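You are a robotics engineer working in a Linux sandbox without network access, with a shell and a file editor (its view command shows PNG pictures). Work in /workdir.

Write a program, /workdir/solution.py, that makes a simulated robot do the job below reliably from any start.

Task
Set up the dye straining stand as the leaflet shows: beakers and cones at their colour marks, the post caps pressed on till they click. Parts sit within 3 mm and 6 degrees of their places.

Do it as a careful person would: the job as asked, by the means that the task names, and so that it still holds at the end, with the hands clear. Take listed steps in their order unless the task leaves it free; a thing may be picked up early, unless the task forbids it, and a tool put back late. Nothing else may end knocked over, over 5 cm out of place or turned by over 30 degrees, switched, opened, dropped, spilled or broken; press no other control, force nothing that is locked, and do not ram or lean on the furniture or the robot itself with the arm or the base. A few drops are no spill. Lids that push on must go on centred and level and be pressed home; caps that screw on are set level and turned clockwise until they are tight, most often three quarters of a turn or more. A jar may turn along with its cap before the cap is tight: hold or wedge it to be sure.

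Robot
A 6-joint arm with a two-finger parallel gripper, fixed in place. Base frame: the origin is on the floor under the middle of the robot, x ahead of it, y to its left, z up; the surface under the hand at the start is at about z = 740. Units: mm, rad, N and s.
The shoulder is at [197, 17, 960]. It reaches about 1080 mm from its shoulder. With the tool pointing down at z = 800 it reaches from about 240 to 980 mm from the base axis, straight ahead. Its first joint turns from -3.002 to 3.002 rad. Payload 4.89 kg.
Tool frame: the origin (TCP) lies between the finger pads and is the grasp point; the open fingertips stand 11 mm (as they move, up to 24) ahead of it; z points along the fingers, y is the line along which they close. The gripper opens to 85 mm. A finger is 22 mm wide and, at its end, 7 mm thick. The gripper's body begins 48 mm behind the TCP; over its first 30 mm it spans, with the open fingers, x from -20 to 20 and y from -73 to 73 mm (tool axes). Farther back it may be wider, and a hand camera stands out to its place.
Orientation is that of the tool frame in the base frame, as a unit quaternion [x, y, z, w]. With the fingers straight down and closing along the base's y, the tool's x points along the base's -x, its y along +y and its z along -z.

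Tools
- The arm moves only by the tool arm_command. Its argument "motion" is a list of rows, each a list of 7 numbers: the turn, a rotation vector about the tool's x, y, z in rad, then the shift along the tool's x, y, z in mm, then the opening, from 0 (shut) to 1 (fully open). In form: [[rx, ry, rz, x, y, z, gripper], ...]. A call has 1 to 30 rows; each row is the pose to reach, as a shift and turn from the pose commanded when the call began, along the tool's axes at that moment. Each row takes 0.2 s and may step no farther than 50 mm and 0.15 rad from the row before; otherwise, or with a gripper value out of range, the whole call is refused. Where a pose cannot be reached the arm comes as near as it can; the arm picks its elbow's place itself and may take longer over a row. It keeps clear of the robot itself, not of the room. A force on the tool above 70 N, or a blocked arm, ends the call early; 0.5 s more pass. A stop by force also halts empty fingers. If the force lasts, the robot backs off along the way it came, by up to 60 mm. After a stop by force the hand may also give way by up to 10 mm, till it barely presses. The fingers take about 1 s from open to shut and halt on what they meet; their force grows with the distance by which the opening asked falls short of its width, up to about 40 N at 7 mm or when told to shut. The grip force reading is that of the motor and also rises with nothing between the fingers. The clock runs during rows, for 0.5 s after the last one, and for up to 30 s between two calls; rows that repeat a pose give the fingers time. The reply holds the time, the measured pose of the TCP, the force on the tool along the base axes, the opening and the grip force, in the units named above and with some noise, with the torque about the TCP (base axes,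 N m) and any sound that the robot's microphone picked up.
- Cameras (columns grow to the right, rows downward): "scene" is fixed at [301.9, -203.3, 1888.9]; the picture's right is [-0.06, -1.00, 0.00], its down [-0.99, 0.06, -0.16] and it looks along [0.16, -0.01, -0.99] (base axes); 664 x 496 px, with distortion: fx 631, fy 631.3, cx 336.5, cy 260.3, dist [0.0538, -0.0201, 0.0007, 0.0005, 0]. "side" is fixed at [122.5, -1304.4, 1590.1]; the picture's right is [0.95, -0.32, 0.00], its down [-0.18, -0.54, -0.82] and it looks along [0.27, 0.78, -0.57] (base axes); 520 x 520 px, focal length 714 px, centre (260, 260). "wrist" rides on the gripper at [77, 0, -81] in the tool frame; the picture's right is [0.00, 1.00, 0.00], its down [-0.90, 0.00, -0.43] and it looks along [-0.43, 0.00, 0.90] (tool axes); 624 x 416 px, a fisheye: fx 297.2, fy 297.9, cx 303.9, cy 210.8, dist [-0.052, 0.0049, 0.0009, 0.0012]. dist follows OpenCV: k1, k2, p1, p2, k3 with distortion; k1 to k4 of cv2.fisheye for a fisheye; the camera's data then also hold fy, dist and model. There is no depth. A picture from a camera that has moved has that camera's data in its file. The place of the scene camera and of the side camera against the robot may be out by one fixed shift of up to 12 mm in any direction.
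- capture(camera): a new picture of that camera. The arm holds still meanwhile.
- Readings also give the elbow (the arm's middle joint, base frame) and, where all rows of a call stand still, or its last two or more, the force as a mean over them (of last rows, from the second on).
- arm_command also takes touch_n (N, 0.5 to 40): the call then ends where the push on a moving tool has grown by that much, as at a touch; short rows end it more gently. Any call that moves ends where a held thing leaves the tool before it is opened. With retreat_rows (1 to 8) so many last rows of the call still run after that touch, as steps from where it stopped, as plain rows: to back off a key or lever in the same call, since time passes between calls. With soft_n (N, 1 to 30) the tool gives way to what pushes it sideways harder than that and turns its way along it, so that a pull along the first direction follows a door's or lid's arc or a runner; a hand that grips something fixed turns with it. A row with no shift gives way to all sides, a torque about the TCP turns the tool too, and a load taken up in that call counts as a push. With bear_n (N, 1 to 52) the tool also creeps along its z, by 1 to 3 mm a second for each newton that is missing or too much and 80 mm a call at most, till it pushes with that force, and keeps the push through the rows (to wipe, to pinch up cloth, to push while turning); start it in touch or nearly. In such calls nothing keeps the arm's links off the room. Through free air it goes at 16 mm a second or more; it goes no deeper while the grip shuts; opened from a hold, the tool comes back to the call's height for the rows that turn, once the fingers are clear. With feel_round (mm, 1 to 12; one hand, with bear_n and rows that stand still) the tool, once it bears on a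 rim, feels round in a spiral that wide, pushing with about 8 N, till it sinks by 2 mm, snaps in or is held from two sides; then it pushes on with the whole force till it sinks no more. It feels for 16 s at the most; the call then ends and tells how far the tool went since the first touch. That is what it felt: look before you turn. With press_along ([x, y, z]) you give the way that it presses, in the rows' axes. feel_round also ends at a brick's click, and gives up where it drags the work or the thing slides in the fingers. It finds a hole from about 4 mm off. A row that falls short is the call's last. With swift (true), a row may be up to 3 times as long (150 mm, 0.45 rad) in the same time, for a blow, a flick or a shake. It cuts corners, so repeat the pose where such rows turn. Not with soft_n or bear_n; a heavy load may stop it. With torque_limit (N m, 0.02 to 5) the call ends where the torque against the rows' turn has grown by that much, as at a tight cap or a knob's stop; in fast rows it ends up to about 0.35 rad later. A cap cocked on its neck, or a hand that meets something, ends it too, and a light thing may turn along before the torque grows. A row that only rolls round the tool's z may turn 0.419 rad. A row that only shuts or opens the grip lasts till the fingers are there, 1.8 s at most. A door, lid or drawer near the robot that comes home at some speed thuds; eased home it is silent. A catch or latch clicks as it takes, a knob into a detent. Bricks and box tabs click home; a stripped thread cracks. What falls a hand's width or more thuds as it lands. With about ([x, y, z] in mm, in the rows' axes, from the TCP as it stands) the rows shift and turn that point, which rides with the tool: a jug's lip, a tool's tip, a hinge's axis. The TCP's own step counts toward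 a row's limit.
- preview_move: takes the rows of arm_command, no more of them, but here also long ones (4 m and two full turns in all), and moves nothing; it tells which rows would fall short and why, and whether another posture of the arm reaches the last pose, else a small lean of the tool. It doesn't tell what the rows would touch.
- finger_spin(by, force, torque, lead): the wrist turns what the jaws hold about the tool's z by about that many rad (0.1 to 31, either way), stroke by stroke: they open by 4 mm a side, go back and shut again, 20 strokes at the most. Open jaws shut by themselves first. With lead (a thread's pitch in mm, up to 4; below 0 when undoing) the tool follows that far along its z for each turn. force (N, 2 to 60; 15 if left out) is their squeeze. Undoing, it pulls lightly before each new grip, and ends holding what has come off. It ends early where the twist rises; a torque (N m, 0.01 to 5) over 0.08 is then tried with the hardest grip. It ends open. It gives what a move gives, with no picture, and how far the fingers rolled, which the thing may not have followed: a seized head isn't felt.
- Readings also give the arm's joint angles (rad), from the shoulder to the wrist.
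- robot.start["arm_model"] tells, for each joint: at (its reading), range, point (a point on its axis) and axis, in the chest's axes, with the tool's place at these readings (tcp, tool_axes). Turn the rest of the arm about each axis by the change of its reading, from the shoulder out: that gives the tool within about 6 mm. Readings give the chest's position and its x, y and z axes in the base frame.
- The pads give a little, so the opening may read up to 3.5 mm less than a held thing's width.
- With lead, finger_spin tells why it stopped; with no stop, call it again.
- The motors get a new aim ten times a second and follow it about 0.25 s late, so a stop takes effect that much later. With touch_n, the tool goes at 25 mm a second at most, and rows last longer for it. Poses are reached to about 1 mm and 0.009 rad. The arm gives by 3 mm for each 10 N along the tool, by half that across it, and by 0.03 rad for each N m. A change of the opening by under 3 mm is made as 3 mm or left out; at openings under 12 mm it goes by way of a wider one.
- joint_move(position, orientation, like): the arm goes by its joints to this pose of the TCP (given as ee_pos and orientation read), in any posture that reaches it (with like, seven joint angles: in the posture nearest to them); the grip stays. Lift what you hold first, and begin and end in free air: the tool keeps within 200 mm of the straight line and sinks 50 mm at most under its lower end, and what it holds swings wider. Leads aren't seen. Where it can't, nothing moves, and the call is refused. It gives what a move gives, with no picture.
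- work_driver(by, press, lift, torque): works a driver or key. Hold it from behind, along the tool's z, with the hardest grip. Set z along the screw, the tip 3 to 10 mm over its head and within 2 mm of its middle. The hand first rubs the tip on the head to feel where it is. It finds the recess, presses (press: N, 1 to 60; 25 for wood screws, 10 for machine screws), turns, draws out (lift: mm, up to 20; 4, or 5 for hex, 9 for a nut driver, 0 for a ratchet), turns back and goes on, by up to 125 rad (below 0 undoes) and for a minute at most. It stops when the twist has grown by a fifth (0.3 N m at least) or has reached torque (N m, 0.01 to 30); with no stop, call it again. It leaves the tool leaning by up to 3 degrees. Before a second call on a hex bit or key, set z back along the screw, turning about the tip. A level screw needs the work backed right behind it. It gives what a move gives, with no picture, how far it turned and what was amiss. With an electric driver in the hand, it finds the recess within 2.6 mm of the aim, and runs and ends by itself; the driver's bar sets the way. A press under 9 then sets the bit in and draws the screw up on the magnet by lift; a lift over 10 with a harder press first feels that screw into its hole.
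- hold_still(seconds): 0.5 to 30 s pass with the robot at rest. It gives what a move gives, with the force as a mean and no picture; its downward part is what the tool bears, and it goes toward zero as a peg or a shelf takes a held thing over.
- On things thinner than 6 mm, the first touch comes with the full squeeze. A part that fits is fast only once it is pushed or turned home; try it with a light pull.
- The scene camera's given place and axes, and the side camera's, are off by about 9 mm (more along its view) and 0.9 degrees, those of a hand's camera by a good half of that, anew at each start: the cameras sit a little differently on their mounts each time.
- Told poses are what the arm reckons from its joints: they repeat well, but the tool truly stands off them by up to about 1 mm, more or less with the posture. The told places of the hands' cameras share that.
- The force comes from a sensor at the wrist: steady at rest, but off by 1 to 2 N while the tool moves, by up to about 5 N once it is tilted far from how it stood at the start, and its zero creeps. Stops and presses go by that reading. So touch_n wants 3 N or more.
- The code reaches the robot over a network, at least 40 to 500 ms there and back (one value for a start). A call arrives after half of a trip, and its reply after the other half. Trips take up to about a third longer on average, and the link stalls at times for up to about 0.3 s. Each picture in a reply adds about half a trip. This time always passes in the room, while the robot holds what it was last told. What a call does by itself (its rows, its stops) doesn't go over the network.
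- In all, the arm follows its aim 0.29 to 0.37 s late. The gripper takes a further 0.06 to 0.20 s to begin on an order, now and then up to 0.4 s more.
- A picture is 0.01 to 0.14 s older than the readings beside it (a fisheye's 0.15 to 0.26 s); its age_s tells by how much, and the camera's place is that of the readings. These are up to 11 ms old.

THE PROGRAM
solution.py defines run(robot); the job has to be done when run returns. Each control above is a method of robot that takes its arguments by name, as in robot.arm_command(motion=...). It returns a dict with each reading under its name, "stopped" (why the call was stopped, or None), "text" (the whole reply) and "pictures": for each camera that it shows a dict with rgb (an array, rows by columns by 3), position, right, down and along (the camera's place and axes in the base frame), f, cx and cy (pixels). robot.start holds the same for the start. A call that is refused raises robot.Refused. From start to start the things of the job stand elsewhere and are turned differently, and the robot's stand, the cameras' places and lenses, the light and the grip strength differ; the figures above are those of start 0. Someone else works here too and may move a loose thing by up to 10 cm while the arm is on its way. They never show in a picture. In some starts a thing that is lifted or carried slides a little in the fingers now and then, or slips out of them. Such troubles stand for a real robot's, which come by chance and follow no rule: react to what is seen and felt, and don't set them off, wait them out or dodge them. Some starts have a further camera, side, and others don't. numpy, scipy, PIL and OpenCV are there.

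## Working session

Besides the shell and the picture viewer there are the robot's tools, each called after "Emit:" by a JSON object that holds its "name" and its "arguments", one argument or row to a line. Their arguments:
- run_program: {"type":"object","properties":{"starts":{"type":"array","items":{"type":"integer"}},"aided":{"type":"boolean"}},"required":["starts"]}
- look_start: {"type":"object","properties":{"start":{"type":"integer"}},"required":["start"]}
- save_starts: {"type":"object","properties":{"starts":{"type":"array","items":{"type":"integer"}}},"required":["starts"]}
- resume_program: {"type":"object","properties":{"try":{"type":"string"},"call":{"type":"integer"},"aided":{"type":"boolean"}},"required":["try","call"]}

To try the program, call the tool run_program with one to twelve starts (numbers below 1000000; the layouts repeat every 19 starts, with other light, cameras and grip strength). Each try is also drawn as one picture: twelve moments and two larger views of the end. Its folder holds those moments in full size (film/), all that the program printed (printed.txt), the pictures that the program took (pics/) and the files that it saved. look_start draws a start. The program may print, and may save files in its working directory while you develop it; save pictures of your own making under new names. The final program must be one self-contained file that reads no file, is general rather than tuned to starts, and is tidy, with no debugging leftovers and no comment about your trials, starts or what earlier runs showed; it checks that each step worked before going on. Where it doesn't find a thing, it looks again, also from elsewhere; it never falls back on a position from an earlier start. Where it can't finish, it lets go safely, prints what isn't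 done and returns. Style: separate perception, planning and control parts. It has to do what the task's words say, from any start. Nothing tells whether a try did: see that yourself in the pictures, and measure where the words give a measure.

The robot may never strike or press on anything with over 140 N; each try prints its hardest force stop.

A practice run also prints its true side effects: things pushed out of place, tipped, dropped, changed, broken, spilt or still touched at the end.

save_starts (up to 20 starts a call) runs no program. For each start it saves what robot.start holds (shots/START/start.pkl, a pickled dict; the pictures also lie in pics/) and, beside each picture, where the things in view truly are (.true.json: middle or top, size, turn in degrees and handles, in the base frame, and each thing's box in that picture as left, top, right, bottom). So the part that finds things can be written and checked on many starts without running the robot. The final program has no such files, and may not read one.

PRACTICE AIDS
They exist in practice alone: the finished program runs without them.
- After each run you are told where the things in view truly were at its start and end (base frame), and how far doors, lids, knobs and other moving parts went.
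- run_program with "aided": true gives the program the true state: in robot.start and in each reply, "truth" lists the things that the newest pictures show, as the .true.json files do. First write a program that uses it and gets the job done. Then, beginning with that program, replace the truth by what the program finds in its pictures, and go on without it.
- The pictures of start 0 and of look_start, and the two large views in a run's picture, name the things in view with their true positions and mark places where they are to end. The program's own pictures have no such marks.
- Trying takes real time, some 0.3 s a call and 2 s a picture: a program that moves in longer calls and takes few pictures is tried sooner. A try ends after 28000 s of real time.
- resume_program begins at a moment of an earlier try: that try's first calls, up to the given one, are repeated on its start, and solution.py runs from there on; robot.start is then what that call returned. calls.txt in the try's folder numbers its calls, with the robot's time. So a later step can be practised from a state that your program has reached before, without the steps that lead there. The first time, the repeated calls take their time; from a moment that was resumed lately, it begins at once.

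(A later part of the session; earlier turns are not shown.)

```bash
cd /workdir && cat src/f_scene.py
```

```text
# ======================================================================================
# Perception: what stands where
# ======================================================================================

SURE, LIKELY, GONE = 0.7, 0.52, 0.3     # shares of a body's edges that show in the pictures
GUESSED, SEEN, STUDIED = range(3)       # how well a loose part's pose is known
PLAY = 0.4                              # of a part in its seat, at the least
IN_SEAT = (2.0, 2.5, 3.5)               # the largest misfit of a seated part
LEAFLET_HALF = 330.0                    # half the width of the room that the leaflet takes behind the mat


def by_support(sighting):
    return sighting.support


def convincing(sighting):
    return sighting.count >= 25 and sighting.support >= (0.76 if sighting.body.shape.flat else LIKELY)


def find_base(view, level):
    """The base in one view, on a surface at about that level."""
    for rise in (0, -30, 30, -60, 60):
        for body in proposals(BASE, ways_to_rest(BASE)[0], [view], level + rise)[:2]:
            sighting = fit(body, [view])
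            if sighting.count > 150 and sighting.support > SURE:
                return sighting.body
    return None


def steadiness(held, view, earlier, others):
    """Of the held part's edges that would tell of a slide, the share that shows just where it did earlier."""
    trace = Trace(held, view, others)
    if len(trace.place) < 4:
        return 1.0
    _, across, _, offset, weight = trace.match(held.pose, 3)
    trace.view, trace.eye = earlier, earlier.camera[:3, 3]
    *_, offset_then, weight_then = trace.match(earlier.tool @ inverse(view.tool) @ held.pose, 3)
    telling = (1 - (across @ view.tool[:3, 1]) ** 2) ** 2 * weight_then
    stayed = (np.abs(offset - offset_then) < 0.8) & (weight > 0.1)
    return (telling @ stayed + 0.5) / (telling.sum() + 0.5)


def fit_held(held, view, others, squash, earlier):
    """Where the held part is. It may have slid along the pads or swung between them.

    Squash is the share of its width that the grip leaves to it. Earlier is the last view in this grip, if any.
    """
    axes, tip = view.tool[:3, :3], fingertip(view.opening)
    pivot = apply(view.tool, (tip - 6) * Z)
    seen = held.at(view.tool @ np.diag([1, squash, 1, 1]) @ inverse(view.tool) @ held.pose)

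    def slid(body, reaches, ahead=0.0, deeper=0.0, swing=0.0):
        step = np.concatenate([axes @ (ahead, 0, deeper), np.radians(swing) * axes[:, 1]])
        return fit(body.at(nudged(body.pose, step, pivot)), [view], others, (3, 0.3, 2), (1, 3, 0.4), reaches, axes)

    def merit(sighting):
        return sighting.support - 0.002 * sum(apart(sighting.body.pose, seen.pose))

    best = fit(seen, [view], others, (2, 0.3, 0.02), (0.3, 0.02, 0.3), (5, 3, 2), axes)
    if steadiness(seen, view, earlier, others) < 0.4 if earlier else best.support < 0.4:
        skin = apply(inverse(view.tool), seen.skin)
        overlap = tip - skin[np.abs(skin[:, 0]) < PAD_HALF_WIDTH, 2].min(initial=tip)
        starts = product((0, 6, -6), np.arange(-10, min(overlap, 36), 5), (0, 8, -8))
        rough = sorted((slid(seen, (8, 4), *start) for start in starts), key=merit)[-3:] + [best]
        loose = max((slid(start.body, (5, 3, 2), ahead) for start in rough for ahead in (0, 1.5, -1.5)), key=merit)
        best = loose if merit(loose) > (best.support - 0.02 if earlier else SURE - 0.05) else best
    return Sighting(held.at(best.body.pose @ inverse(seen.pose) @ held.pose), best.support, best.count)


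class Scene:
    """The bodies on the table by name, and which of them are seated in the stand."""

    def __init__(self, base):
        self.bodies = {"base": base}
        self.seated = {}
        self.grades = {}
        self.level = base.pose[2, 3]
        self.table = self.level - MAT_HEIGHT
        self.mat = None

    @property
    def base(self):
        return self.bodies["base"]

    def others(self, *names):
        return [body for name, body in self.bodies.items() if name not in names]

    def loose(self, shape=None):
        return [name for name, body in self.bodies.items()
                if name not in (*self.seated, "base", "rack") and shape in (None, body.shape)]

    def ground(self, points, margin=0.0):
        """The height of the mat or the table under each point."""
        if self.mat is None:
            return np.full(np.shape(points)[:-1], self.level)
        on_mat = (np.abs(apply(inverse(self.mat.pose), points)[..., :2]) < MAT_HALF + margin).all(axis=-1)
        return np.where(on_mat, self.level, self.table)

    def find_mat(self, views):
        rests = [shift(z=-MAT_HEIGHT) @ turn(Z, yaw) for yaw in range(180)]
        options = proposals(MAT, rests, views[:1], self.level, near=self.base.middle, reach=150)[:3]
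        fits = [fit(body, views, self.others(), (20, 20, 0.01), (0.01, 0.01, 10)) for body in options]
        best = max(fits, key=by_support, default=None)
        if best and best.support > 0.4:
            self.mat = best.body

    def infer_rack(self):
        """The rack stands under the cones that hang in it."""
        cones = np.array([body.pose[:3, 3] for body in self.others()
                          if body.shape in CONES.values() and angle(body.axis, Z) < 10])
        if len(cones) == 3:
            along = np.linalg.svd(cones[:, :2] - cones[:, :2].mean(axis=0))[2][0]
            self.bodies["rack"] = Body(RACK, shift(*cones.mean(axis=0)[:2], self.level) @ turn(Z, heading(along)))

    def in_work_area(self, place):
        """Whether a place is on the mat or near it, and not where the leaflet stands."""
        if self.mat is None:
            return True
        along, behind = self.behind_mat(place)
        return -2 * MAT_HALF[1] - 110 < behind < (40 if along < LEAFLET_HALF else 150) and along < MAT_HALF[0] + 150

    def behind_mat(self, points):
        """How far points lie from the mat's middle along its length, and how far behind its far edge."""
        local = apply(inverse(self.mat.pose), points)
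        return np.abs(local[..., 0]), local[..., 1] * np.sign(self.mat.pose[0, 1]) - MAT_HALF[1]

    @staticmethod
    def gap(body, others):
        near = [other for other in others if other.near(body.middle, body.shape.radius + 5)]
        return min([other.distance(body.skin).min() for other in near], default=np.inf)

    def possible(self, body, others):
        """Whether a body could be there: borne by something and inside nothing."""
        gap = self.gap(body, others)
        steady = np.abs(np.subtract(body.shape.tilts, angle(body.axis, Z))).min() < 25
        borne = body.bottom > self.table - 5 and (gap < 5 or steady and body.bottom < self.level + 10)
        distinct = all(np.linalg.norm(body.middle - other.middle) > 9 for other in others)
        return borne and distinct and gap > -4 and self.in_work_area(body.middle)

    def at_rest(self, body, eye):
        """The body turned to the nearest way to rest, and moved along the line of sight onto the ground."""
        tilt = min(body.shape.tilts, key=lambda option: abs(option - angle(body.axis, Z)))
        axis = (turn(Z, heading(body.axis)) @ turn(Y, tilt))[:3, 2]
        body = body.at(nudged(body.pose, np.append(0 * Z, rotation_vector(aligning(body.axis, axis))), body.middle))
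        sight = body.middle - eye
        rise = self.ground(body.middle) + body.shape.hanging * (tilt == 0) - body.bottom
        return body.at(pose(sight * rise / sight[2]) @ body.pose)

    def measure(self, body, views, others, thorough=False):
        """Fits a loose part. It rests plainly on the ground, unless it shows otherwise and has something to lean on."""
        views, shape = nearest_views(body, views), body.shape

        def fit_at_rest(start):
            start = self.at_rest(start, views[0].camera[:3, 3])
            return fit(start, views, others, (5, 5, 0.1), (0.03, 0.03, 10), (7, 4, 2, 2))

        free = fit(body, views, others, (8, 8, 4), (5, 5, 10))
        if free.support < SURE:
            free = max(free, fit(free.body, views, others, (8, 8, 4), (9, 9, 10)), key=by_support)
        if thorough:
            free = self.shake(free, views, others)
        rested = fit_at_rest(free.body)
        if shape.ambiguous and free.support > GONE:
            poses = resting(shape, 0, 1) + resting(shape, 180, 1) + resting(shape, shape.lying, 12)
            starts = [Body(shape, pose(free.body.middle - apply(at, shape.middle)) @ at) for at in poses]
            rival = max(map(fit_at_rest, starts), key=by_support)
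            rested = rival if rival.support > rested.support + 0.04 else rested
        propped = np.ptp(self.ground(free.body.skin)) > 0 or self.gap(free.body, others) < 4 or self.mat is None
        alike = angle(rested.body.axis, free.body.axis) < (2 if shape.flat else 6)
        margin = 0.2 if not propped else 0.08 if alike else 0.03
        return free if free.support > rested.support + margin else rested

    def shake(self, best, views, others):
        """Fits again from poses all round the best so far, since edges also hold a shifted or reversed shape."""
        def merit(sighting):
            return sighting.support - 0.2 * (not self.possible(sighting.body, others))

        for _ in range(4):
            body, before = best.body, merit(best)
            along = body.pose[:3, 0] if body.shape.flat else body.axis
            across = unit(np.cross(along, Z + 0.01 * X))
            ways = [(along * distance, 0 * Z) for distance in (-16, -8, 8, 16)]
            ways += [(unit(views[0].camera[:3, 3] - body.middle) * distance, 0 * Z) for distance in (-14, 14)]
            ways += [(0 * Z, axis * swing) for axis in (along, across, np.cross(along, across))
                     for swing in (-0.5, -0.22, 0.22, 0.5)]
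            ways += [(along * distance, np.cross(along, across) * np.pi) for distance in (-20, 0, 20)]
            starts = [body.at(nudged(body.pose, np.concatenate(way), body.middle)) for way in ways]
            best = max([best] + [fit(start, views, others, (9, 9, 9), (12, 12, 12)) for start in starts], key=merit)
            if merit(best) < before + 0.01:
                break
        return best

    def credible(self, sighting, views, others):
        """Whether the body can be there, and shows by edges of its own."""
        body, views = sighting.body, nearest_views(sighting.body, views)
        if not (convincing(sighting) and self.possible(body, others)):
            return False
        if max(share_in_view(body, view, others) for view in views) < (0.4 if body.shape.flat else 0.6):
            return False
        near = [other for other in others if other.near(body.middle, body.shape.radius + 60)]
        own = [without_edges(view, near) for view in views]
        return fit(body, own, others, (0.1,) * 3, (0.1,) * 3, (2,)).support > LIKELY

    def search(self, shape, views, others, near=None, thorough=False):
        """The best sighting of a body of that shape that is none of the others.

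        A thorough search also looks on the stand, and for a body that leans on something.
        """
        found, likely = [], []
        levels = [self.level] + [self.level + DECK + rise for rise in (0, SLAB, 107) if thorough]
        for level, rests in product(levels, ways_to_rest(shape)):
            options = proposals(shape, rests, views, level, others if level == self.level else (), near)
            options = [body for body in options if self.in_work_area(body.middle)][:5]
            sightings = sorted((self.measure(body, views, others) for body in options), key=by_support, reverse=True)
            if best := next((sighting for sighting in sightings if self.credible(sighting, views, others)), None):
                if best.support > SURE or angle(best.body.axis, Z) < 5:
                    return best
                likely.append(best)
            found += [sighting for sighting in sightings if self.gap(sighting.body, others) > -8]
        for sighting in sorted(found, key=by_support, reverse=True)[:4 * thorough]:
            sighting = self.measure(sighting.body, views, others, thorough)
            if self.credible(sighting, views, others):
                likely.append(sighting)
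        return max(likely, key=by_support, default=None)

    def add_parts(self, steps, views, thorough=False):
        """Searches the views for the parts not yet known. Returns the shapes still missing."""
        missing = []
        for shape in (BRIDGE, PLATE, *CONES.values(), SIEVE, POST, *BEAKERS.values(), PESTLE, CAP):
            wanted = sum(step.shape is shape for step in steps)
            while sum(body.shape is shape for body in self.others()) < wanted:
                sighting = self.search(shape, views, self.others(), thorough=thorough)
                if sighting is None:
                    missing.append(shape)
                    break
                self.add(sighting.body, SEEN)
            if "rack" not in self.bodies:
                self.infer_rack()
        return missing

    def add(self, body, grade):
        name = next(name for k in range(99) if (name := f"loose {body.shape.name} {k}") not in self.bodies)
        self.bodies[name], self.grades[name] = body, grade
        return name

    def add_fallen(self, body):
        """Adds a part that has slipped out of the fingers, where it would land if it fell straight."""
        while body.bottom > self.level + 1 and self.gap(body, self.others()) > -1:
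            body = body.at(shift(z=-2) @ body.pose)
        self.add(body, GUESSED)

    def in_doubt(self, name):
        """Whether a loose part wants a look from several sides: one view only tells of one that stands plainly."""
        body = self.bodies[name]
        plain = angle(body.axis, Z) < 1 and body.bottom < self.level + body.shape.hanging + 1.5
        return self.grades[name] < (SEEN if plain and not body.shape.ambiguous else STUDIED)

    def on_stand(self, name):
        skin = apply(inverse(self.base.pose), self.bodies[name].skin)
        return (np.abs(skin[:, :2]) < BASE_HALF).all(axis=1).any()

    def urgency(self, name):
        """Sorts like parts: any that lies on the stand first, then the upright ones, the nearest first."""
        body = self.bodies[name]
        return not self.on_stand(name), angle(body.axis, Z) > 30, np.linalg.norm(body.middle - self.base.middle)

    def locate(self, name, views, thorough=False):
        """Measures a loose part again, wherever it has got to nearby. Tells whether it was found."""
        body, others = self.bodies[name], self.others(name)
        best = self.measure(body, views, others, thorough)
        if not self.credible(best, views, others):
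            best = self.search(body.shape, views, others, body.middle, thorough)
        if best:
            self.bodies[name], self.grades[name] = best.body, SEEN
        return best is not None

    def study(self, name, views):
        """Measures a part that has been found from views of several sides. Tells whether they agree on it."""
        best = self.measure(self.bodies[name], views, self.others(name), thorough=True)
        if best.support > LIKELY:
            self.bodies[name], self.grades[name] = best.body, STUDIED
        return best.support > LIKELY

    def stayed(self, name, view):
        """Whether the view shows a studied part just where it was."""
        sighting = fit(self.bodies[name], [view], self.others(name), (1, 1, 0.5), (0.5, 0.5, 0.5), (3, 2))
        near = np.linalg.norm(sighting.body.middle - self.bodies[name].middle) < 2.5
        return self.grades[name] == STUDIED and near and sighting.support > 0.4

    def review(self, view, held=(), spared=None):
        """Follows the loose parts that the view shows to have left their places."""
        for name in self.loose():
            body = self.bodies[name]
            if name != spared and np.linalg.norm(body.middle[:2] - view.tool[:2, 3]) < 230 + body.shape.radius:
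                others = self.others(name) + list(held)
                sighting = fit(body, [view], others, (1.5, 1.5, 0.5), (0.3, 0.3, 1), (3, 2))
                if sighting.count > 30 and sighting.support < (LIKELY if body.shape.flat else GONE):
                    found = self.search(body.shape, [view], others, body.middle)
                    if found:
                        self.bodies[name], self.grades[name] = found.body, SEEN

    def fit_stand(self, views, held=()):
        """Measures the base again and takes the seated parts along. Tells whether it was seen in place."""
        others = self.others("base") + list(held)
        sighting = fit(self.base, views, others, (2, 2, 0.3), (0.03, 0.03, 1), (5, 3, 2))
        if sighting.count > 60 and sighting.support < LIKELY:
            options = [body for body in proposals(self.base.shape, ways_to_rest(BASE)[0], views[-1:], self.level,
                                                  near=self.base.middle)[:3]]
            fits = [fit(body, views[-1:], held, (9, 9, 0.3), (0.03, 0.03, 5)) for body in options]
            sighting = max(fits + [sighting], key=by_support)
        if sighting.support < 0.45:
            return sighting.count <= 60
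        change = sighting.body.pose @ inverse(self.base.pose)
        for name in ("base", *self.seated):
            self.bodies[name] = self.bodies[name].at(change @ self.bodies[name].pose)
        return True

    def fit_seated(self, name, views, held=()):
        """Measures where a seated part stands within its play."""
        sighting = fit(self.bodies[name], views, self.others(name) + list(held),
                       (0.25, 0.25, 0.05), (0.02, 0.02, 0.3), (3, 2))
        if sighting.support > 0.45:
            self.bodies[name] = sighting.body

    def seat(self, step):
        """Where the part belongs: where its holders truly stand, but back towards the plan as far as its play allows."""
        planned = self.base.pose @ step.seat
        if step.holders == ("base",):
            return planned
        offsets = []
        for name in step.holders:
            meant = self.base.pose @ self.seated[name].seat
            change = like_pose(self.bodies[name], meant) @ inverse(meant)
            point = planned[:3, 3] if self.bodies[name].shape.flat else meant[:3, 3]
            offsets.append(apply(change, point) - point)
        offset = np.mean(offsets, axis=0)
        offset -= unit(offset) * min(np.linalg.norm(offset), PLAY)
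        swing = (offsets[-1] - offsets[0]) @ planned[:3, 1] / (2 * POST_REACH)
        return pose(offset) @ planned @ turn(Z, np.degrees(swing))

    def sits(self, name, step, views):
        """Whether the views show the part in its seat. Its pose is corrected either way."""
        others = self.others(name)
        body = Body(step.shape, like_pose(Body(step.shape, self.seat(step)), self.bodies[name].pose))
        swing = step.shape.radius / 20
        tight = fit(body, views, others, (0.6, 0.6, 0.4), (0.15, 0.15, 0.5), (3, 2, 2))
        free = fit(body, views, others, (3, 3, 3), (swing, swing, 3))
        near = np.less(np.abs(misfit(free.body, body.pose)), IN_SEAT).all()
        seated = max(tight.support, free.support) > 0.45 and (near or tight.support > free.support - 0.04)
        self.bodies[name] = body if seated else free.body
        return seated

    def lying_in(self, step):
        """The loose part, if any, that has come to lie in the step's seat. A cap would still want pressing."""
        for name in self.loose(step.shape):
            if step.shape is not CAP and np.less(np.abs(misfit(self.bodies[name], self.seat(step))), IN_SEAT).all():
                return name
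        return None

    def has_left(self, name, views):
        """Whether the views should show a seated part, and don't."""
        sighting = fit(self.bodies[name], views, self.others(name), (1, 1, 1), (0.5, 0.5, 1), (3, 2))
        covered = any(name in step.holders and step.shape is SIEVE for step in self.seated.values())
        return not covered and sighting.count > 40 and sighting.support < 0.2

    def count_in(self, name, step, views):
        """Makes a loose part one of the stand's."""
        body = self.bodies.pop(name)
        self.bodies[step.name] = body.at(like_pose(body.at(self.seat(step)), body.pose))
        self.seated[step.name] = step
        for _ in range(2):
            self.fit_seated(step.name, views)


def like_pose(body, target):
    """Of the poses in which the body looks the same, the one turned most like the target."""
    seen = inverse(body.pose) @ target
    spin = np.degrees(np.arctan2(seen[1, 0] - seen[0, 1], seen[0, 0] + seen[1, 1]))
    if body.shape.symmetry:
        spin = np.round(spin * body.shape.symmetry / 360) * 360 / body.shape.symmetry
    return body.pose @ turn(Z, spin)


def misfit(body, seat):
    """How far a body is from a seat: sideways and upward in mm, and its turn in degrees."""
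    offset = apply(inverse(seat), body.middle) - body.shape.middle
    return np.hypot(*offset[:2]), offset[2], apart(like_pose(body, seat), seat)[1]
```

```bash
cd /workdir && cat src/d_measure.py src/e_search.py
```

```text
# ======================================================================================
# Perception: cameras and the fitting of shapes to pictures
# ======================================================================================

NOMINAL_TILT = np.degrees(np.arcsin(0.43))
NOMINAL_MOUNT = shift(77, 0, -81) @ turn(Y, -NOMINAL_TILT) @ turn(Z, 90)


@dataclass(eq=False)
class Body:
    """A shape at a pose."""
    shape: Shape
    pose: np.ndarray

    @property
    def middle(self):
        return apply(self.pose, self.shape.middle)

    @property
    def axis(self):
        return self.pose[:3, 2]

    @property
    def skin(self):
        return apply(self.pose, self.shape.skin)

    @property
    def bottom(self):
        return self.skin[:, 2].min()

    @property
    def top(self):
        return self.skin[:, 2].max()

    def distance(self, points):
        return self.shape.distance(apply(inverse(self.pose), points))

    def near(self, place, reach):
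        return np.linalg.norm(self.middle - place) < self.shape.radius + reach

    def at(self, new_pose):
        return Body(self.shape, new_pose)


class View:
    """One picture of the hand camera, with the pose that the tool had."""

    def __init__(self, picture, mount, opening):
        told = pose(picture["position"], np.column_stack([picture[k] for k in ("right", "down", "along")]))
        told[:3, :3] = Rotation.from_matrix(told[:3, :3]).as_matrix()
        self.tool = told @ inverse(NOMINAL_MOUNT)
        self.opening = opening
        self.focal = np.array([picture["f"], picture.get("fy", picture["f"])], float)
        self.centre = np.array([picture["cx"], picture["cy"]], float)
        self.bend = np.array(picture.get("dist", np.zeros(4)), float)
        self.fisheye = picture.get("model") == "fisheye"
        self.rgb = np.ascontiguousarray(picture["rgb"])
        self.image = cv2.GaussianBlur(self.rgb.astype(np.float32), (0, 0), 0.7)
        self.lit = self.lit_part()
        self.set_mount(mount)

    def set_mount(self, mount):
        self.mount = mount
        self.free = self.lit & ~self.hand_part()

    @property
    def camera(self):
        return self.tool @ self.mount

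    def lit_part(self):
        """The picture less its border and the black corners outside the lens' circle."""
        height, width = self.rgb.shape[:2]
        rows, columns = np.mgrid[:height, :width]
        reach = np.hypot(columns - self.centre[0], rows - self.centre[1])
        bright = cv2.blur(self.rgb.max(axis=2), (3, 3)) > 35
        lit = reach < np.percentile(reach[bright], 99.7) - 3 if bright.any() else bright
        lit[:3], lit[-3:], lit[:, :3], lit[:, -3:] = False, False, False, False
        return lit

    def hand_part(self):
        mask = np.zeros(self.rgb.shape[:2], np.uint8)
        for middle, half in finger_boxes(self.opening) + [PALM]:
            pixels = self.project(apply(self.tool, middle + (half + 1.2) * BOX_OUTLINE))
            cv2.fillConvexPoly(mask, cv2.convexHull(np.round(pixels).astype(np.int32)), 1)
        return mask > 0

    def project(self, points):
        local = apply(inverse(self.camera), points)
        across = np.maximum(np.hypot(local[..., 0], local[..., 1]), 1e-9)
        theta = np.minimum(np.arctan2(across, local[..., 2]), 1.5)
        k = self.bend
        if self.fisheye:
            t2 = theta ** 2
            radius = theta * (1 + t2 * (k[0] + t2 * (k[1] + t2 * (k[2] + t2 * k[3]))))
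        else:
            radius = np.tan(theta)
            radius = radius * (1 + k[0] * radius ** 2 + k[1] * np.minimum(radius, 1) ** 4)
        return local[..., :2] * (radius / across)[..., None] * self.focal + self.centre

    def shows(self, pixels):
        height, width = self.free.shape
        return self.free[np.clip(pixels[..., 1], 0, height - 1).astype(int),
                         np.clip(pixels[..., 0], 0, width - 1).astype(int)]


def sample(image, pixels, method=cv2.INTER_LINEAR):
    pixels = pixels.astype(np.float32)
    return cv2.remap(image, pixels[..., 0], pixels[..., 1], method, borderMode=cv2.BORDER_REPLICATE)


def hidden(points, eye, body, margin):
    """Which of the points the body hides from the eye, were it thicker by the margin."""
    into = inverse(body.pose)
    points, eye = apply(into, points), apply(into, eye)
    ways, lengths = unit(eye - points), np.linalg.norm(eye - points, axis=1)
    offset = body.shape.middle - points
    nearest = dot(offset, ways)
    inside = (body.shape.radius + max(margin, 0)) ** 2 - dot(offset, offset) + nearest ** 2
    chord = np.sqrt(np.maximum(inside, 0))
    gone, end = np.maximum(nearest - chord, 1.0), np.minimum(nearest + chord, lengths)
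    out = np.zeros(len(points), bool)
    live = np.flatnonzero(gone < end)
    while len(live):
        gap = body.shape.distance(points[live] + gone[live, None] * ways[live]) - margin
        out[live[gap < 0]] = True
        gone[live] += np.maximum(gap, 1.5)
        live = live[(gap >= 0) & (gone[live] < end[live])]
    return out


def fixed_edges(shape, eye, up):
    place, tangent, normal1, normal2, way1, way2, cue, kind = shape.samples.transpose(1, 0, 2)
    kind, sight = kind[:, 0], unit(eye - place)
    facing1, facing2 = dot(normal1, sight), dot(normal2, sight)
    crease = (facing1 > 0.12) & (facing2 > 0.12) & (kind == EDGE)
    rise1, rise2 = normal1 @ up, normal2 @ up
    first = np.where(crease, rise1 > rise2, facing1 >= facing2)
    way = np.where(first[:, None], way1, way2)
    lit = (np.where(first, rise1, rise2) > 0.6) & (kind == EDGE)
    brim = (np.maximum(rise1, rise2) > 0.8) & (np.abs(rise1 - rise2) > 0.3)
    grazing = np.where(kind == PAINT, np.clip(np.linalg.norm(eye) / 1400, 0.1, 0.2), 0.2)
    keep = np.where(crease, brim, np.maximum(facing1, facing2) > grazing)
    keep &= lit | (kind != EDGE) | (shape.wall is not None)
    keep |= kind == RIDGE
    cue = np.where((crease | (kind == RIDGE))[:, None], LIGHT, cue)
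    shade = np.where(crease, -shape.shadowed, np.where(lit, shape.top, shape.wall or 0) * (kind == EDGE))
    return [f[keep] for f in (place, tangent, way, cue, shade, kind, crease)]


def limb_edges(shape, eye):
    x, y, radius, z, outward, upward = shape.limbs[:, :6].T
    across = np.hypot(eye[0] - x, eye[1] - y)
    cosine = (radius + (eye[2] - z) * outward / np.maximum(upward, 1e-6)) / np.maximum(across, 1e-6)
    keep = np.flatnonzero((np.abs(cosine) < 0.9) & (across > 0.3 * np.abs(eye[2] - z)))
    spread = np.arccos(cosine[keep])
    keep, spread = np.tile(keep, 2), np.concatenate([spread, -spread])
    bearing = np.arctan2(eye[1] - y, eye[0] - x)[keep] + spread
    out = np.stack([np.cos(bearing), np.sin(bearing), 0 * bearing], axis=1)
    place = np.stack([x, y, z], axis=1)[keep] + radius[keep, None] * out
    tangent = outward[keep, None] * out + upward[keep, None] * Z
    none = np.zeros(len(keep))
    return place, tangent, -out, shape.limbs[keep, 6:], none + (shape.wall or 0), none, none > 0


class Outline:
    """The edges of a body that face an eye, in the body's own frame."""

    def __init__(self, body, eye):
        into = inverse(body.pose)
        own_eye, up = apply(into, eye), into[:3, :3] @ Z
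        shape = body.shape.tumbled if body.shape.tumbled and up[2] < 0.7 else body.shape
        pairs = zip(fixed_edges(shape, own_eye, up), limb_edges(shape, own_eye))
        self.body, self.eye = Body(shape, body.pose), eye
        self.place, self.tangent, self.way, self.cue, self.shade, self.kind, self.crease = map(np.concatenate, pairs)

    def keep(self, which):
        for name in ("place", "tangent", "way", "cue", "shade", "kind", "crease"):
            setattr(self, name, getattr(self, name)[which])

    def thin(self, most):
        self.keep(np.linspace(0, len(self.place) - 1, min(len(self.place), most)).astype(int))

    def drop_hidden(self, others=()):
        blockers = [] if self.body.shape.translucent else [(self.body, -0.45)]
        for other, margin in blockers + [(other, 1.2) for other in others]:
            self.keep(~hidden(apply(self.body.pose, self.place), self.eye, other, margin))

    def placed(self, at):
        """The samples' places at a pose, and the ways across them, square to the line of sight."""
        place = apply(at, self.place)
        across = unit(np.cross(self.tangent @ at[:3, :3].T, place - self.eye))
        return place, across * np.where(dot(across, self.way @ at[:3, :3].T) < 0, -1, 1)[:, None]


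class Trace(Outline):
    """The part of an outline that one view shows."""

    def __init__(self, body, view, others=(), most=400):
        super().__init__(body, view.camera[:3, 3])
        self.view = view
        self.keep(view.shows(view.project(apply(body.pose, self.place))))
        self.thin(most)
        self.drop_hidden(others)

    def responses(self, at, reach):
        """How strongly each edge shows at half-pixel steps across its expected place."""
        view = self.view
        place, across = self.placed(at)
        scale = view.focal[0] / np.linalg.norm(place - self.eye, axis=1)
        pixel = view.project(place)
        step = view.project(place + across / scale[:, None]) - pixel
        offsets = np.arange(-reach - 2.5, reach + 2.6, 0.5)
        pixels = pixel[:, None] + offsets[:, None] * step[:, None]
        colours = sample(view.image, pixels, cv2.INTER_CUBIC)
        cue, light = np.einsum("nkc,nc->nk", colours, self.cue), colours @ LIGHT
        response = cue[:, 6:-2] - cue[:, 2:-6]
        response = np.maximum(response, self.shade[:, None] * (light[:, 6:-2] - light[:, 2:-6]))
        ridge = self.kind == RIDGE
        response[ridge] = (light[:, 4:-4] - np.maximum(light[:, :-8], light[:, 8:]) / 2
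                           - (light[:, :-8] + light[:, 8:]) / 4)[ridge] * 2
        response /= 0.12 * light.mean(axis=1, keepdims=True) + 5
        return place, across, scale, offsets[4:-4], response * view.shows(pixels[:, 4:-4])

    def match(self, at, reach):
        """For each sample: place, way across, pixels per mm, offset of the edge found, and its weight."""
        place, across, scale, offsets, response = self.responses(at, reach)
        inner = response[:, 1:-1]
        peak = (inner >= response[:, :-2]) & (inner > response[:, 2:])
        merit = peak * np.sqrt(np.maximum(inner, 0)) / (1 + (offsets[1:-1] / reach) ** 2)
        rows, best = np.arange(len(place)), merit.argmax(axis=1) + 1
        before, top, after = (response[rows, best + k] for k in (-1, 0, 1))
        offset = offsets[best] + 0.25 * np.clip((after - before) / np.maximum(2 * top - before - after, 1e-6), -1, 1)
        return place, across, scale, offset, np.clip((top - 0.25) / 0.5, 0, 1) * (merit.max(axis=1) > 0)


def share_in_view(body, view, others):
    """How much of the body's outline lies in the picture with nothing in front of it."""
    whole = Outline(body, view.camera[:3, 3])
    whole.drop_hidden()
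    return len(Trace(body, view, others, most=2000).place) / max(len(whole.place), 1)


def without_edges(view, bodies):
    """The view with the edges of those bodies blanked, so that they can't pass for another's."""
    mask = np.zeros(view.free.shape, np.uint8)
    for body in bodies:
        trace = Trace(body, view, [other for other in bodies if other is not body], most=2000)
        for sign in (-1, 1):
            ends = np.stack([trace.place, trace.place + sign * SPACING / 2 * trace.tangent], axis=1)
            cv2.polylines(mask, np.round(view.project(apply(body.pose, ends))).astype(np.int32), False, 1, 2)
    view = copy(view)
    view.free = view.free & (mask == 0)
    return view


def lever(place, across, scale, about):
    """How far each edge moves in the picture for a shift and a turn about a point."""
    return np.hstack([across, np.cross(place - about, across)]) * scale[:, None]


def trust(offset, weight, reach):
    return weight / (1 + (offset / (0.3 * reach)) ** 2) ** 2


@dataclass
class Sighting:
    """A fitted body, the share of its visible edges that were found, and their number."""
    body: Body
    support: float
    count: int


def fit(body, views, others=(), shifts=(20, 20, 20), turns=(20, 20, 20), reaches=(7, 4, 2, 2), axes=np.eye(3)):
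    """Moves the body till its edges lie on those of the pictures.

    Shifts (mm) and turns (degrees) say how far it may be off along the given axes.
    """
    frame = np.kron(np.eye(2), axes)
    prior = frame @ np.diag(1 / np.concatenate([shifts, np.radians(turns)]) ** 2) @ frame.T
    moved = np.zeros(6)
    for reach in reaches:
        traces = [Trace(body, view, others) for view in views]
        for _ in range(2):
            normal, pull, hits, count = prior.copy(), -prior @ moved, 0.0, 0
            for trace in traces:
                if len(trace.place) < 4:
                    continue
                place, across, scale, offset, weight = trace.match(body.pose, reach)
                rows, trusted = lever(place, across, scale, body.middle), trust(offset, weight, max(reach, 3))
                normal += rows.T @ (rows * trusted[:, None])
                pull += rows.T @ (trusted * offset)
                hits, count = hits + np.sum(weight / (1 + offset ** 4)), count + len(offset)
            step = np.linalg.solve(normal, pull)
            moved += step
            body = body.at(nudged(body.pose, step, body.middle))
    return Sighting(body, hits / (count + 5), count)


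def calibrate(base, views):
    """Finds the camera's true seat on the hand, together with the base's pose."""
    mount = views[0].mount
    prior = np.diag(np.concatenate([np.full(6, 1e-3), np.full(3, 0.1), np.full(3, 1e3)]))
    for reach in (14, 10, 7, 5, 3, 2, 2):
        traces = [Trace(base, view) for view in views]
        for _ in range(2):
            normal, pull = prior.copy(), np.zeros(12)
            for view, trace in zip(views, traces):
                if len(trace.place) < 4:
                    continue
                place, across, scale, offset, weight = trace.match(base.pose, reach)
                own = lever(place, across, scale, view.camera[:3, 3]) @ np.kron(np.eye(2), view.tool[:3, :3])
                rows = np.hstack([lever(place, across, scale, base.middle), -own])
                trusted = trust(offset, weight, max(reach, 3))
                normal += rows.T @ (rows * trusted[:, None])
                pull += rows.T @ (trusted * offset)
            step = np.linalg.solve(normal, pull)
            base = base.at(nudged(base.pose, step[:6], base.middle))
            mount = nudged(mount, step[6:], mount[:3, 3])
            for view in views:
                view.set_mount(mount)
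    return mount, base



# ======================================================================================
# Perception: searching pictures for a shape
# ======================================================================================

CELL, STRIDE, DIRECTIONS, UNSEEN = 2.0, 3.0, 16, 0.3


class Chart:
    """A view redrawn on a level plane, with maps of its edges by their direction."""

    def __init__(self, view, level, known=()):
        self.eye, self.level = view.camera[:3, 3], level
        self.reach = min(1.5 * (self.eye[2] - level), 560)
        steps = np.arange(-self.reach, self.reach, CELL)
        self.origin, self.size = self.eye[:2] + steps[0], len(steps)
        x, y = np.meshgrid(self.eye[0] + steps, self.eye[1] + steps, indexing="ij")
        pixels = view.project(np.stack([x, y, np.full_like(x, level)], axis=-1))
        image = sample(view.image, pixels)
        self.light = cv2.blur(image @ LIGHT.astype(np.float32), (5, 5))
        self.slopes = [cv2.Sobel(image, cv2.CV_32F, *order, scale=0.25) for order in ((0, 1), (1, 0))]
        self.shown = view.shows(pixels).astype(np.uint8)
        for body in known:
            cells = np.round(self.cells(body.skin)).astype(np.int32)
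            cv2.fillConvexPoly(self.shown, cv2.convexHull(cells[:, ::-1].copy()), 0)
        self.shown = cv2.erode(self.shown, np.ones((3, 3)), borderValue=0)
        self.maps = {}

    def spread(self, points):
        """By how much lengths at the points' heights grow on the plane."""
        return (self.eye[2] - self.level) / np.maximum(self.eye[2] - points[:, 2], 20)

    def cells(self, points):
        return (self.eye[:2] + (points[:, :2] - self.eye[:2]) * self.spread(points)[:, None] - self.origin) / CELL

    def edge_maps(self, cue, contrast):
        key = (*cue, contrast)
        if key not in self.maps:
            x, y = (slope @ np.float32(cue) / (contrast * self.light + 5) for slope in self.slopes)
            maps = []
            for a, b, _ in circle(DIRECTIONS).astype(np.float32):
                strength = np.clip(a * x + b * y - 0.8 * np.abs(a * y - b * x), 0, 1) * self.shown
                strength = cv2.blur(cv2.dilate(strength, np.ones((2, 2)), anchor=(0, 0)), (2, 2), anchor=(1, 1))
                strength = cv2.dilate(strength, cv2.getStructuringElement(cv2.MORPH_CROSS, (3, 3)))
                maps.append(np.where(self.shown, strength, UNSEEN))
            self.maps[key] = (255 * np.array(maps)).astype(np.uint8).ravel()
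        return self.maps[key]

    def scores(self, body, steps):
        """How well the body's outline shows, for each shift of it by steps along x and y."""
        outline = Outline(body, self.eye)
        outline.keep((outline.kind != RIDGE) & ~outline.crease)
        outline.thin(90)
        outline.drop_hidden()
        outline.thin(64)
        place, across = outline.placed(body.pose)
        cells = self.cells(place)
        along = self.cells(place + outline.tangent @ body.pose[:3, :3].T) - cells
        normal = along[:, ::-1] * (1, -1)
        normal *= np.sign(dot(normal, self.cells(place + across) - cells))[:, None]
        direction = np.floor(np.arctan2(normal[:, 1], normal[:, 0]) / (2 * np.pi) * DIRECTIONS).astype(int)
        moved = cells[:, :, None] + self.spread(place)[:, None, None] * steps / CELL
        moved = np.clip(moved + 0.5, 0, self.size - 1).astype(np.int32)
        rows = ((direction[:, None] % DIRECTIONS * self.size + moved[:, 0]) * self.size).astype(np.int32)
        total = np.zeros((len(steps), len(steps)))
        looks = np.column_stack([outline.cue, outline.shade])
        for look in np.unique(looks, axis=0):
            same = (looks == look).all(axis=1)
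            index = rows[same, :, None] + moved[same, 1, None, :]
            found = self.edge_maps(look[:3], body.shape.contrast).take(index)
            if look[3]:
                found = np.maximum(found, self.edge_maps(look[3] * LIGHT, body.shape.contrast).take(index))
            total += found.sum(axis=0, dtype=np.int32)
        return total / 255 / (len(place) + 3)

    def candidates(self, shape, rests, centre, reach):
        """Poses near the centre where the shape may lie, with their scores."""
        half = reach if shape.flat else 42.0
        steps = np.arange(-half - STRIDE, half + STRIDE + 0.1, STRIDE)
        count = int(np.ceil(reach / (2 * half) - 0.5))
        found = []
        for tile in centre[:2] + 2 * half * (np.array(list(np.ndindex(2 * count + 1, 2 * count + 1))) - count):
            if not shape.flat and np.linalg.norm(tile - self.eye[:2]) > 0.62 * self.reach:
                continue
            poses = [shift(*tile, self.level) @ rest for rest in rests]
            scores = np.array([self.scores(Body(shape, at), steps) for at in poses])
            best = scores.max(axis=0)
            peaks = (best == cv2.dilate(best, np.ones((7, 7)))) & (best > UNSEEN + 0.08)
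            for i, j in np.argwhere(peaks[1:-1, 1:-1]) + 1:
                found.append((best[i, j], shift(steps[i], steps[j]) @ poses[scores[:, i, j].argmax()]))
        return found


def resting(shape, tilt, headings, spins=(0,)):
    """Poses of the shape over the origin that touch the ground, tilted towards several sides."""
    poses = []
    for way in np.arange(headings) * 360 / headings:
        for spin in spins:
            at = turn(Z, way) @ turn(Y, tilt) @ turn(Z, spin)
            poses.append(shift(*-apply(at, shape.middle)[:2], -apply(at, shape.skin)[:, 2].min()) @ at)
    return poses


def ways_to_rest(shape):
    """Groups of poses in which the shape may be found, the likeliest first."""
    if shape.flat:
        return [resting(shape, 0, 1, np.arange(0, 360 / shape.symmetry, 2.5))]
    if shape.symmetry:
        return [resting(shape, 0, 1, np.arange(0, 90, 15)), resting(shape, 90, 36), resting(shape, 70, 36)]
    upright = shift(z=shape.hanging) @ resting(shape, 0, 1)[0]
    aside = resting(shape, 38, 12) + resting(shape, 150, 8) if shape.topples else resting(shape, shape.lying, 24)
    return [[upright], resting(shape, 180, 1), aside, resting(shape, 18, 8)]


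def proposals(shape, rests, views, level, known=(), near=None, reach=150):
    """The distinct poses that the views suggest, best first: near a place or below each camera."""
    found = []
    for view in views:
        if view.camera[2, 3] > level + 60:
            centre, extent = (view.tool[:3, 3], 250) if near is None else (near, reach)
            found += Chart(view, level, known).candidates(shape, rests, centre, extent)
    kept = []
    for _, at in sorted(found, key=lambda option: -option[0]):
        body = Body(shape, at)
        if all(np.linalg.norm(body.middle - other.middle) > 8 for other in kept):
            kept.append(body)
    return kept


def nearest_views(body, views, count=3):
    return sorted(views, key=lambda view: np.linalg.norm(view.camera[:3, 3] - body.middle))[:count]


def read_marks(base, views):
    """The colours of the base's marks, in the order of its row."""
    tints = np.zeros((3, 3))
    for view in views:
        for k in range(3):
            pixels = view.project(apply(base.pose, [[(k - 1) * PITCH, v, DECK] for v in (MARK_ROW, MARK_ROW + 26)]))
            if view.shows(pixels).all():
                mark, white = sample(view.image, pixels[None])[0]
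                tints[k] += [CUES[colour] @ (mark / white) for colour in COLOURS]
    order = max(permutations(range(3)), key=lambda order: tints[range(3), order].sum())
    return [COLOURS[k] for k in order]
```

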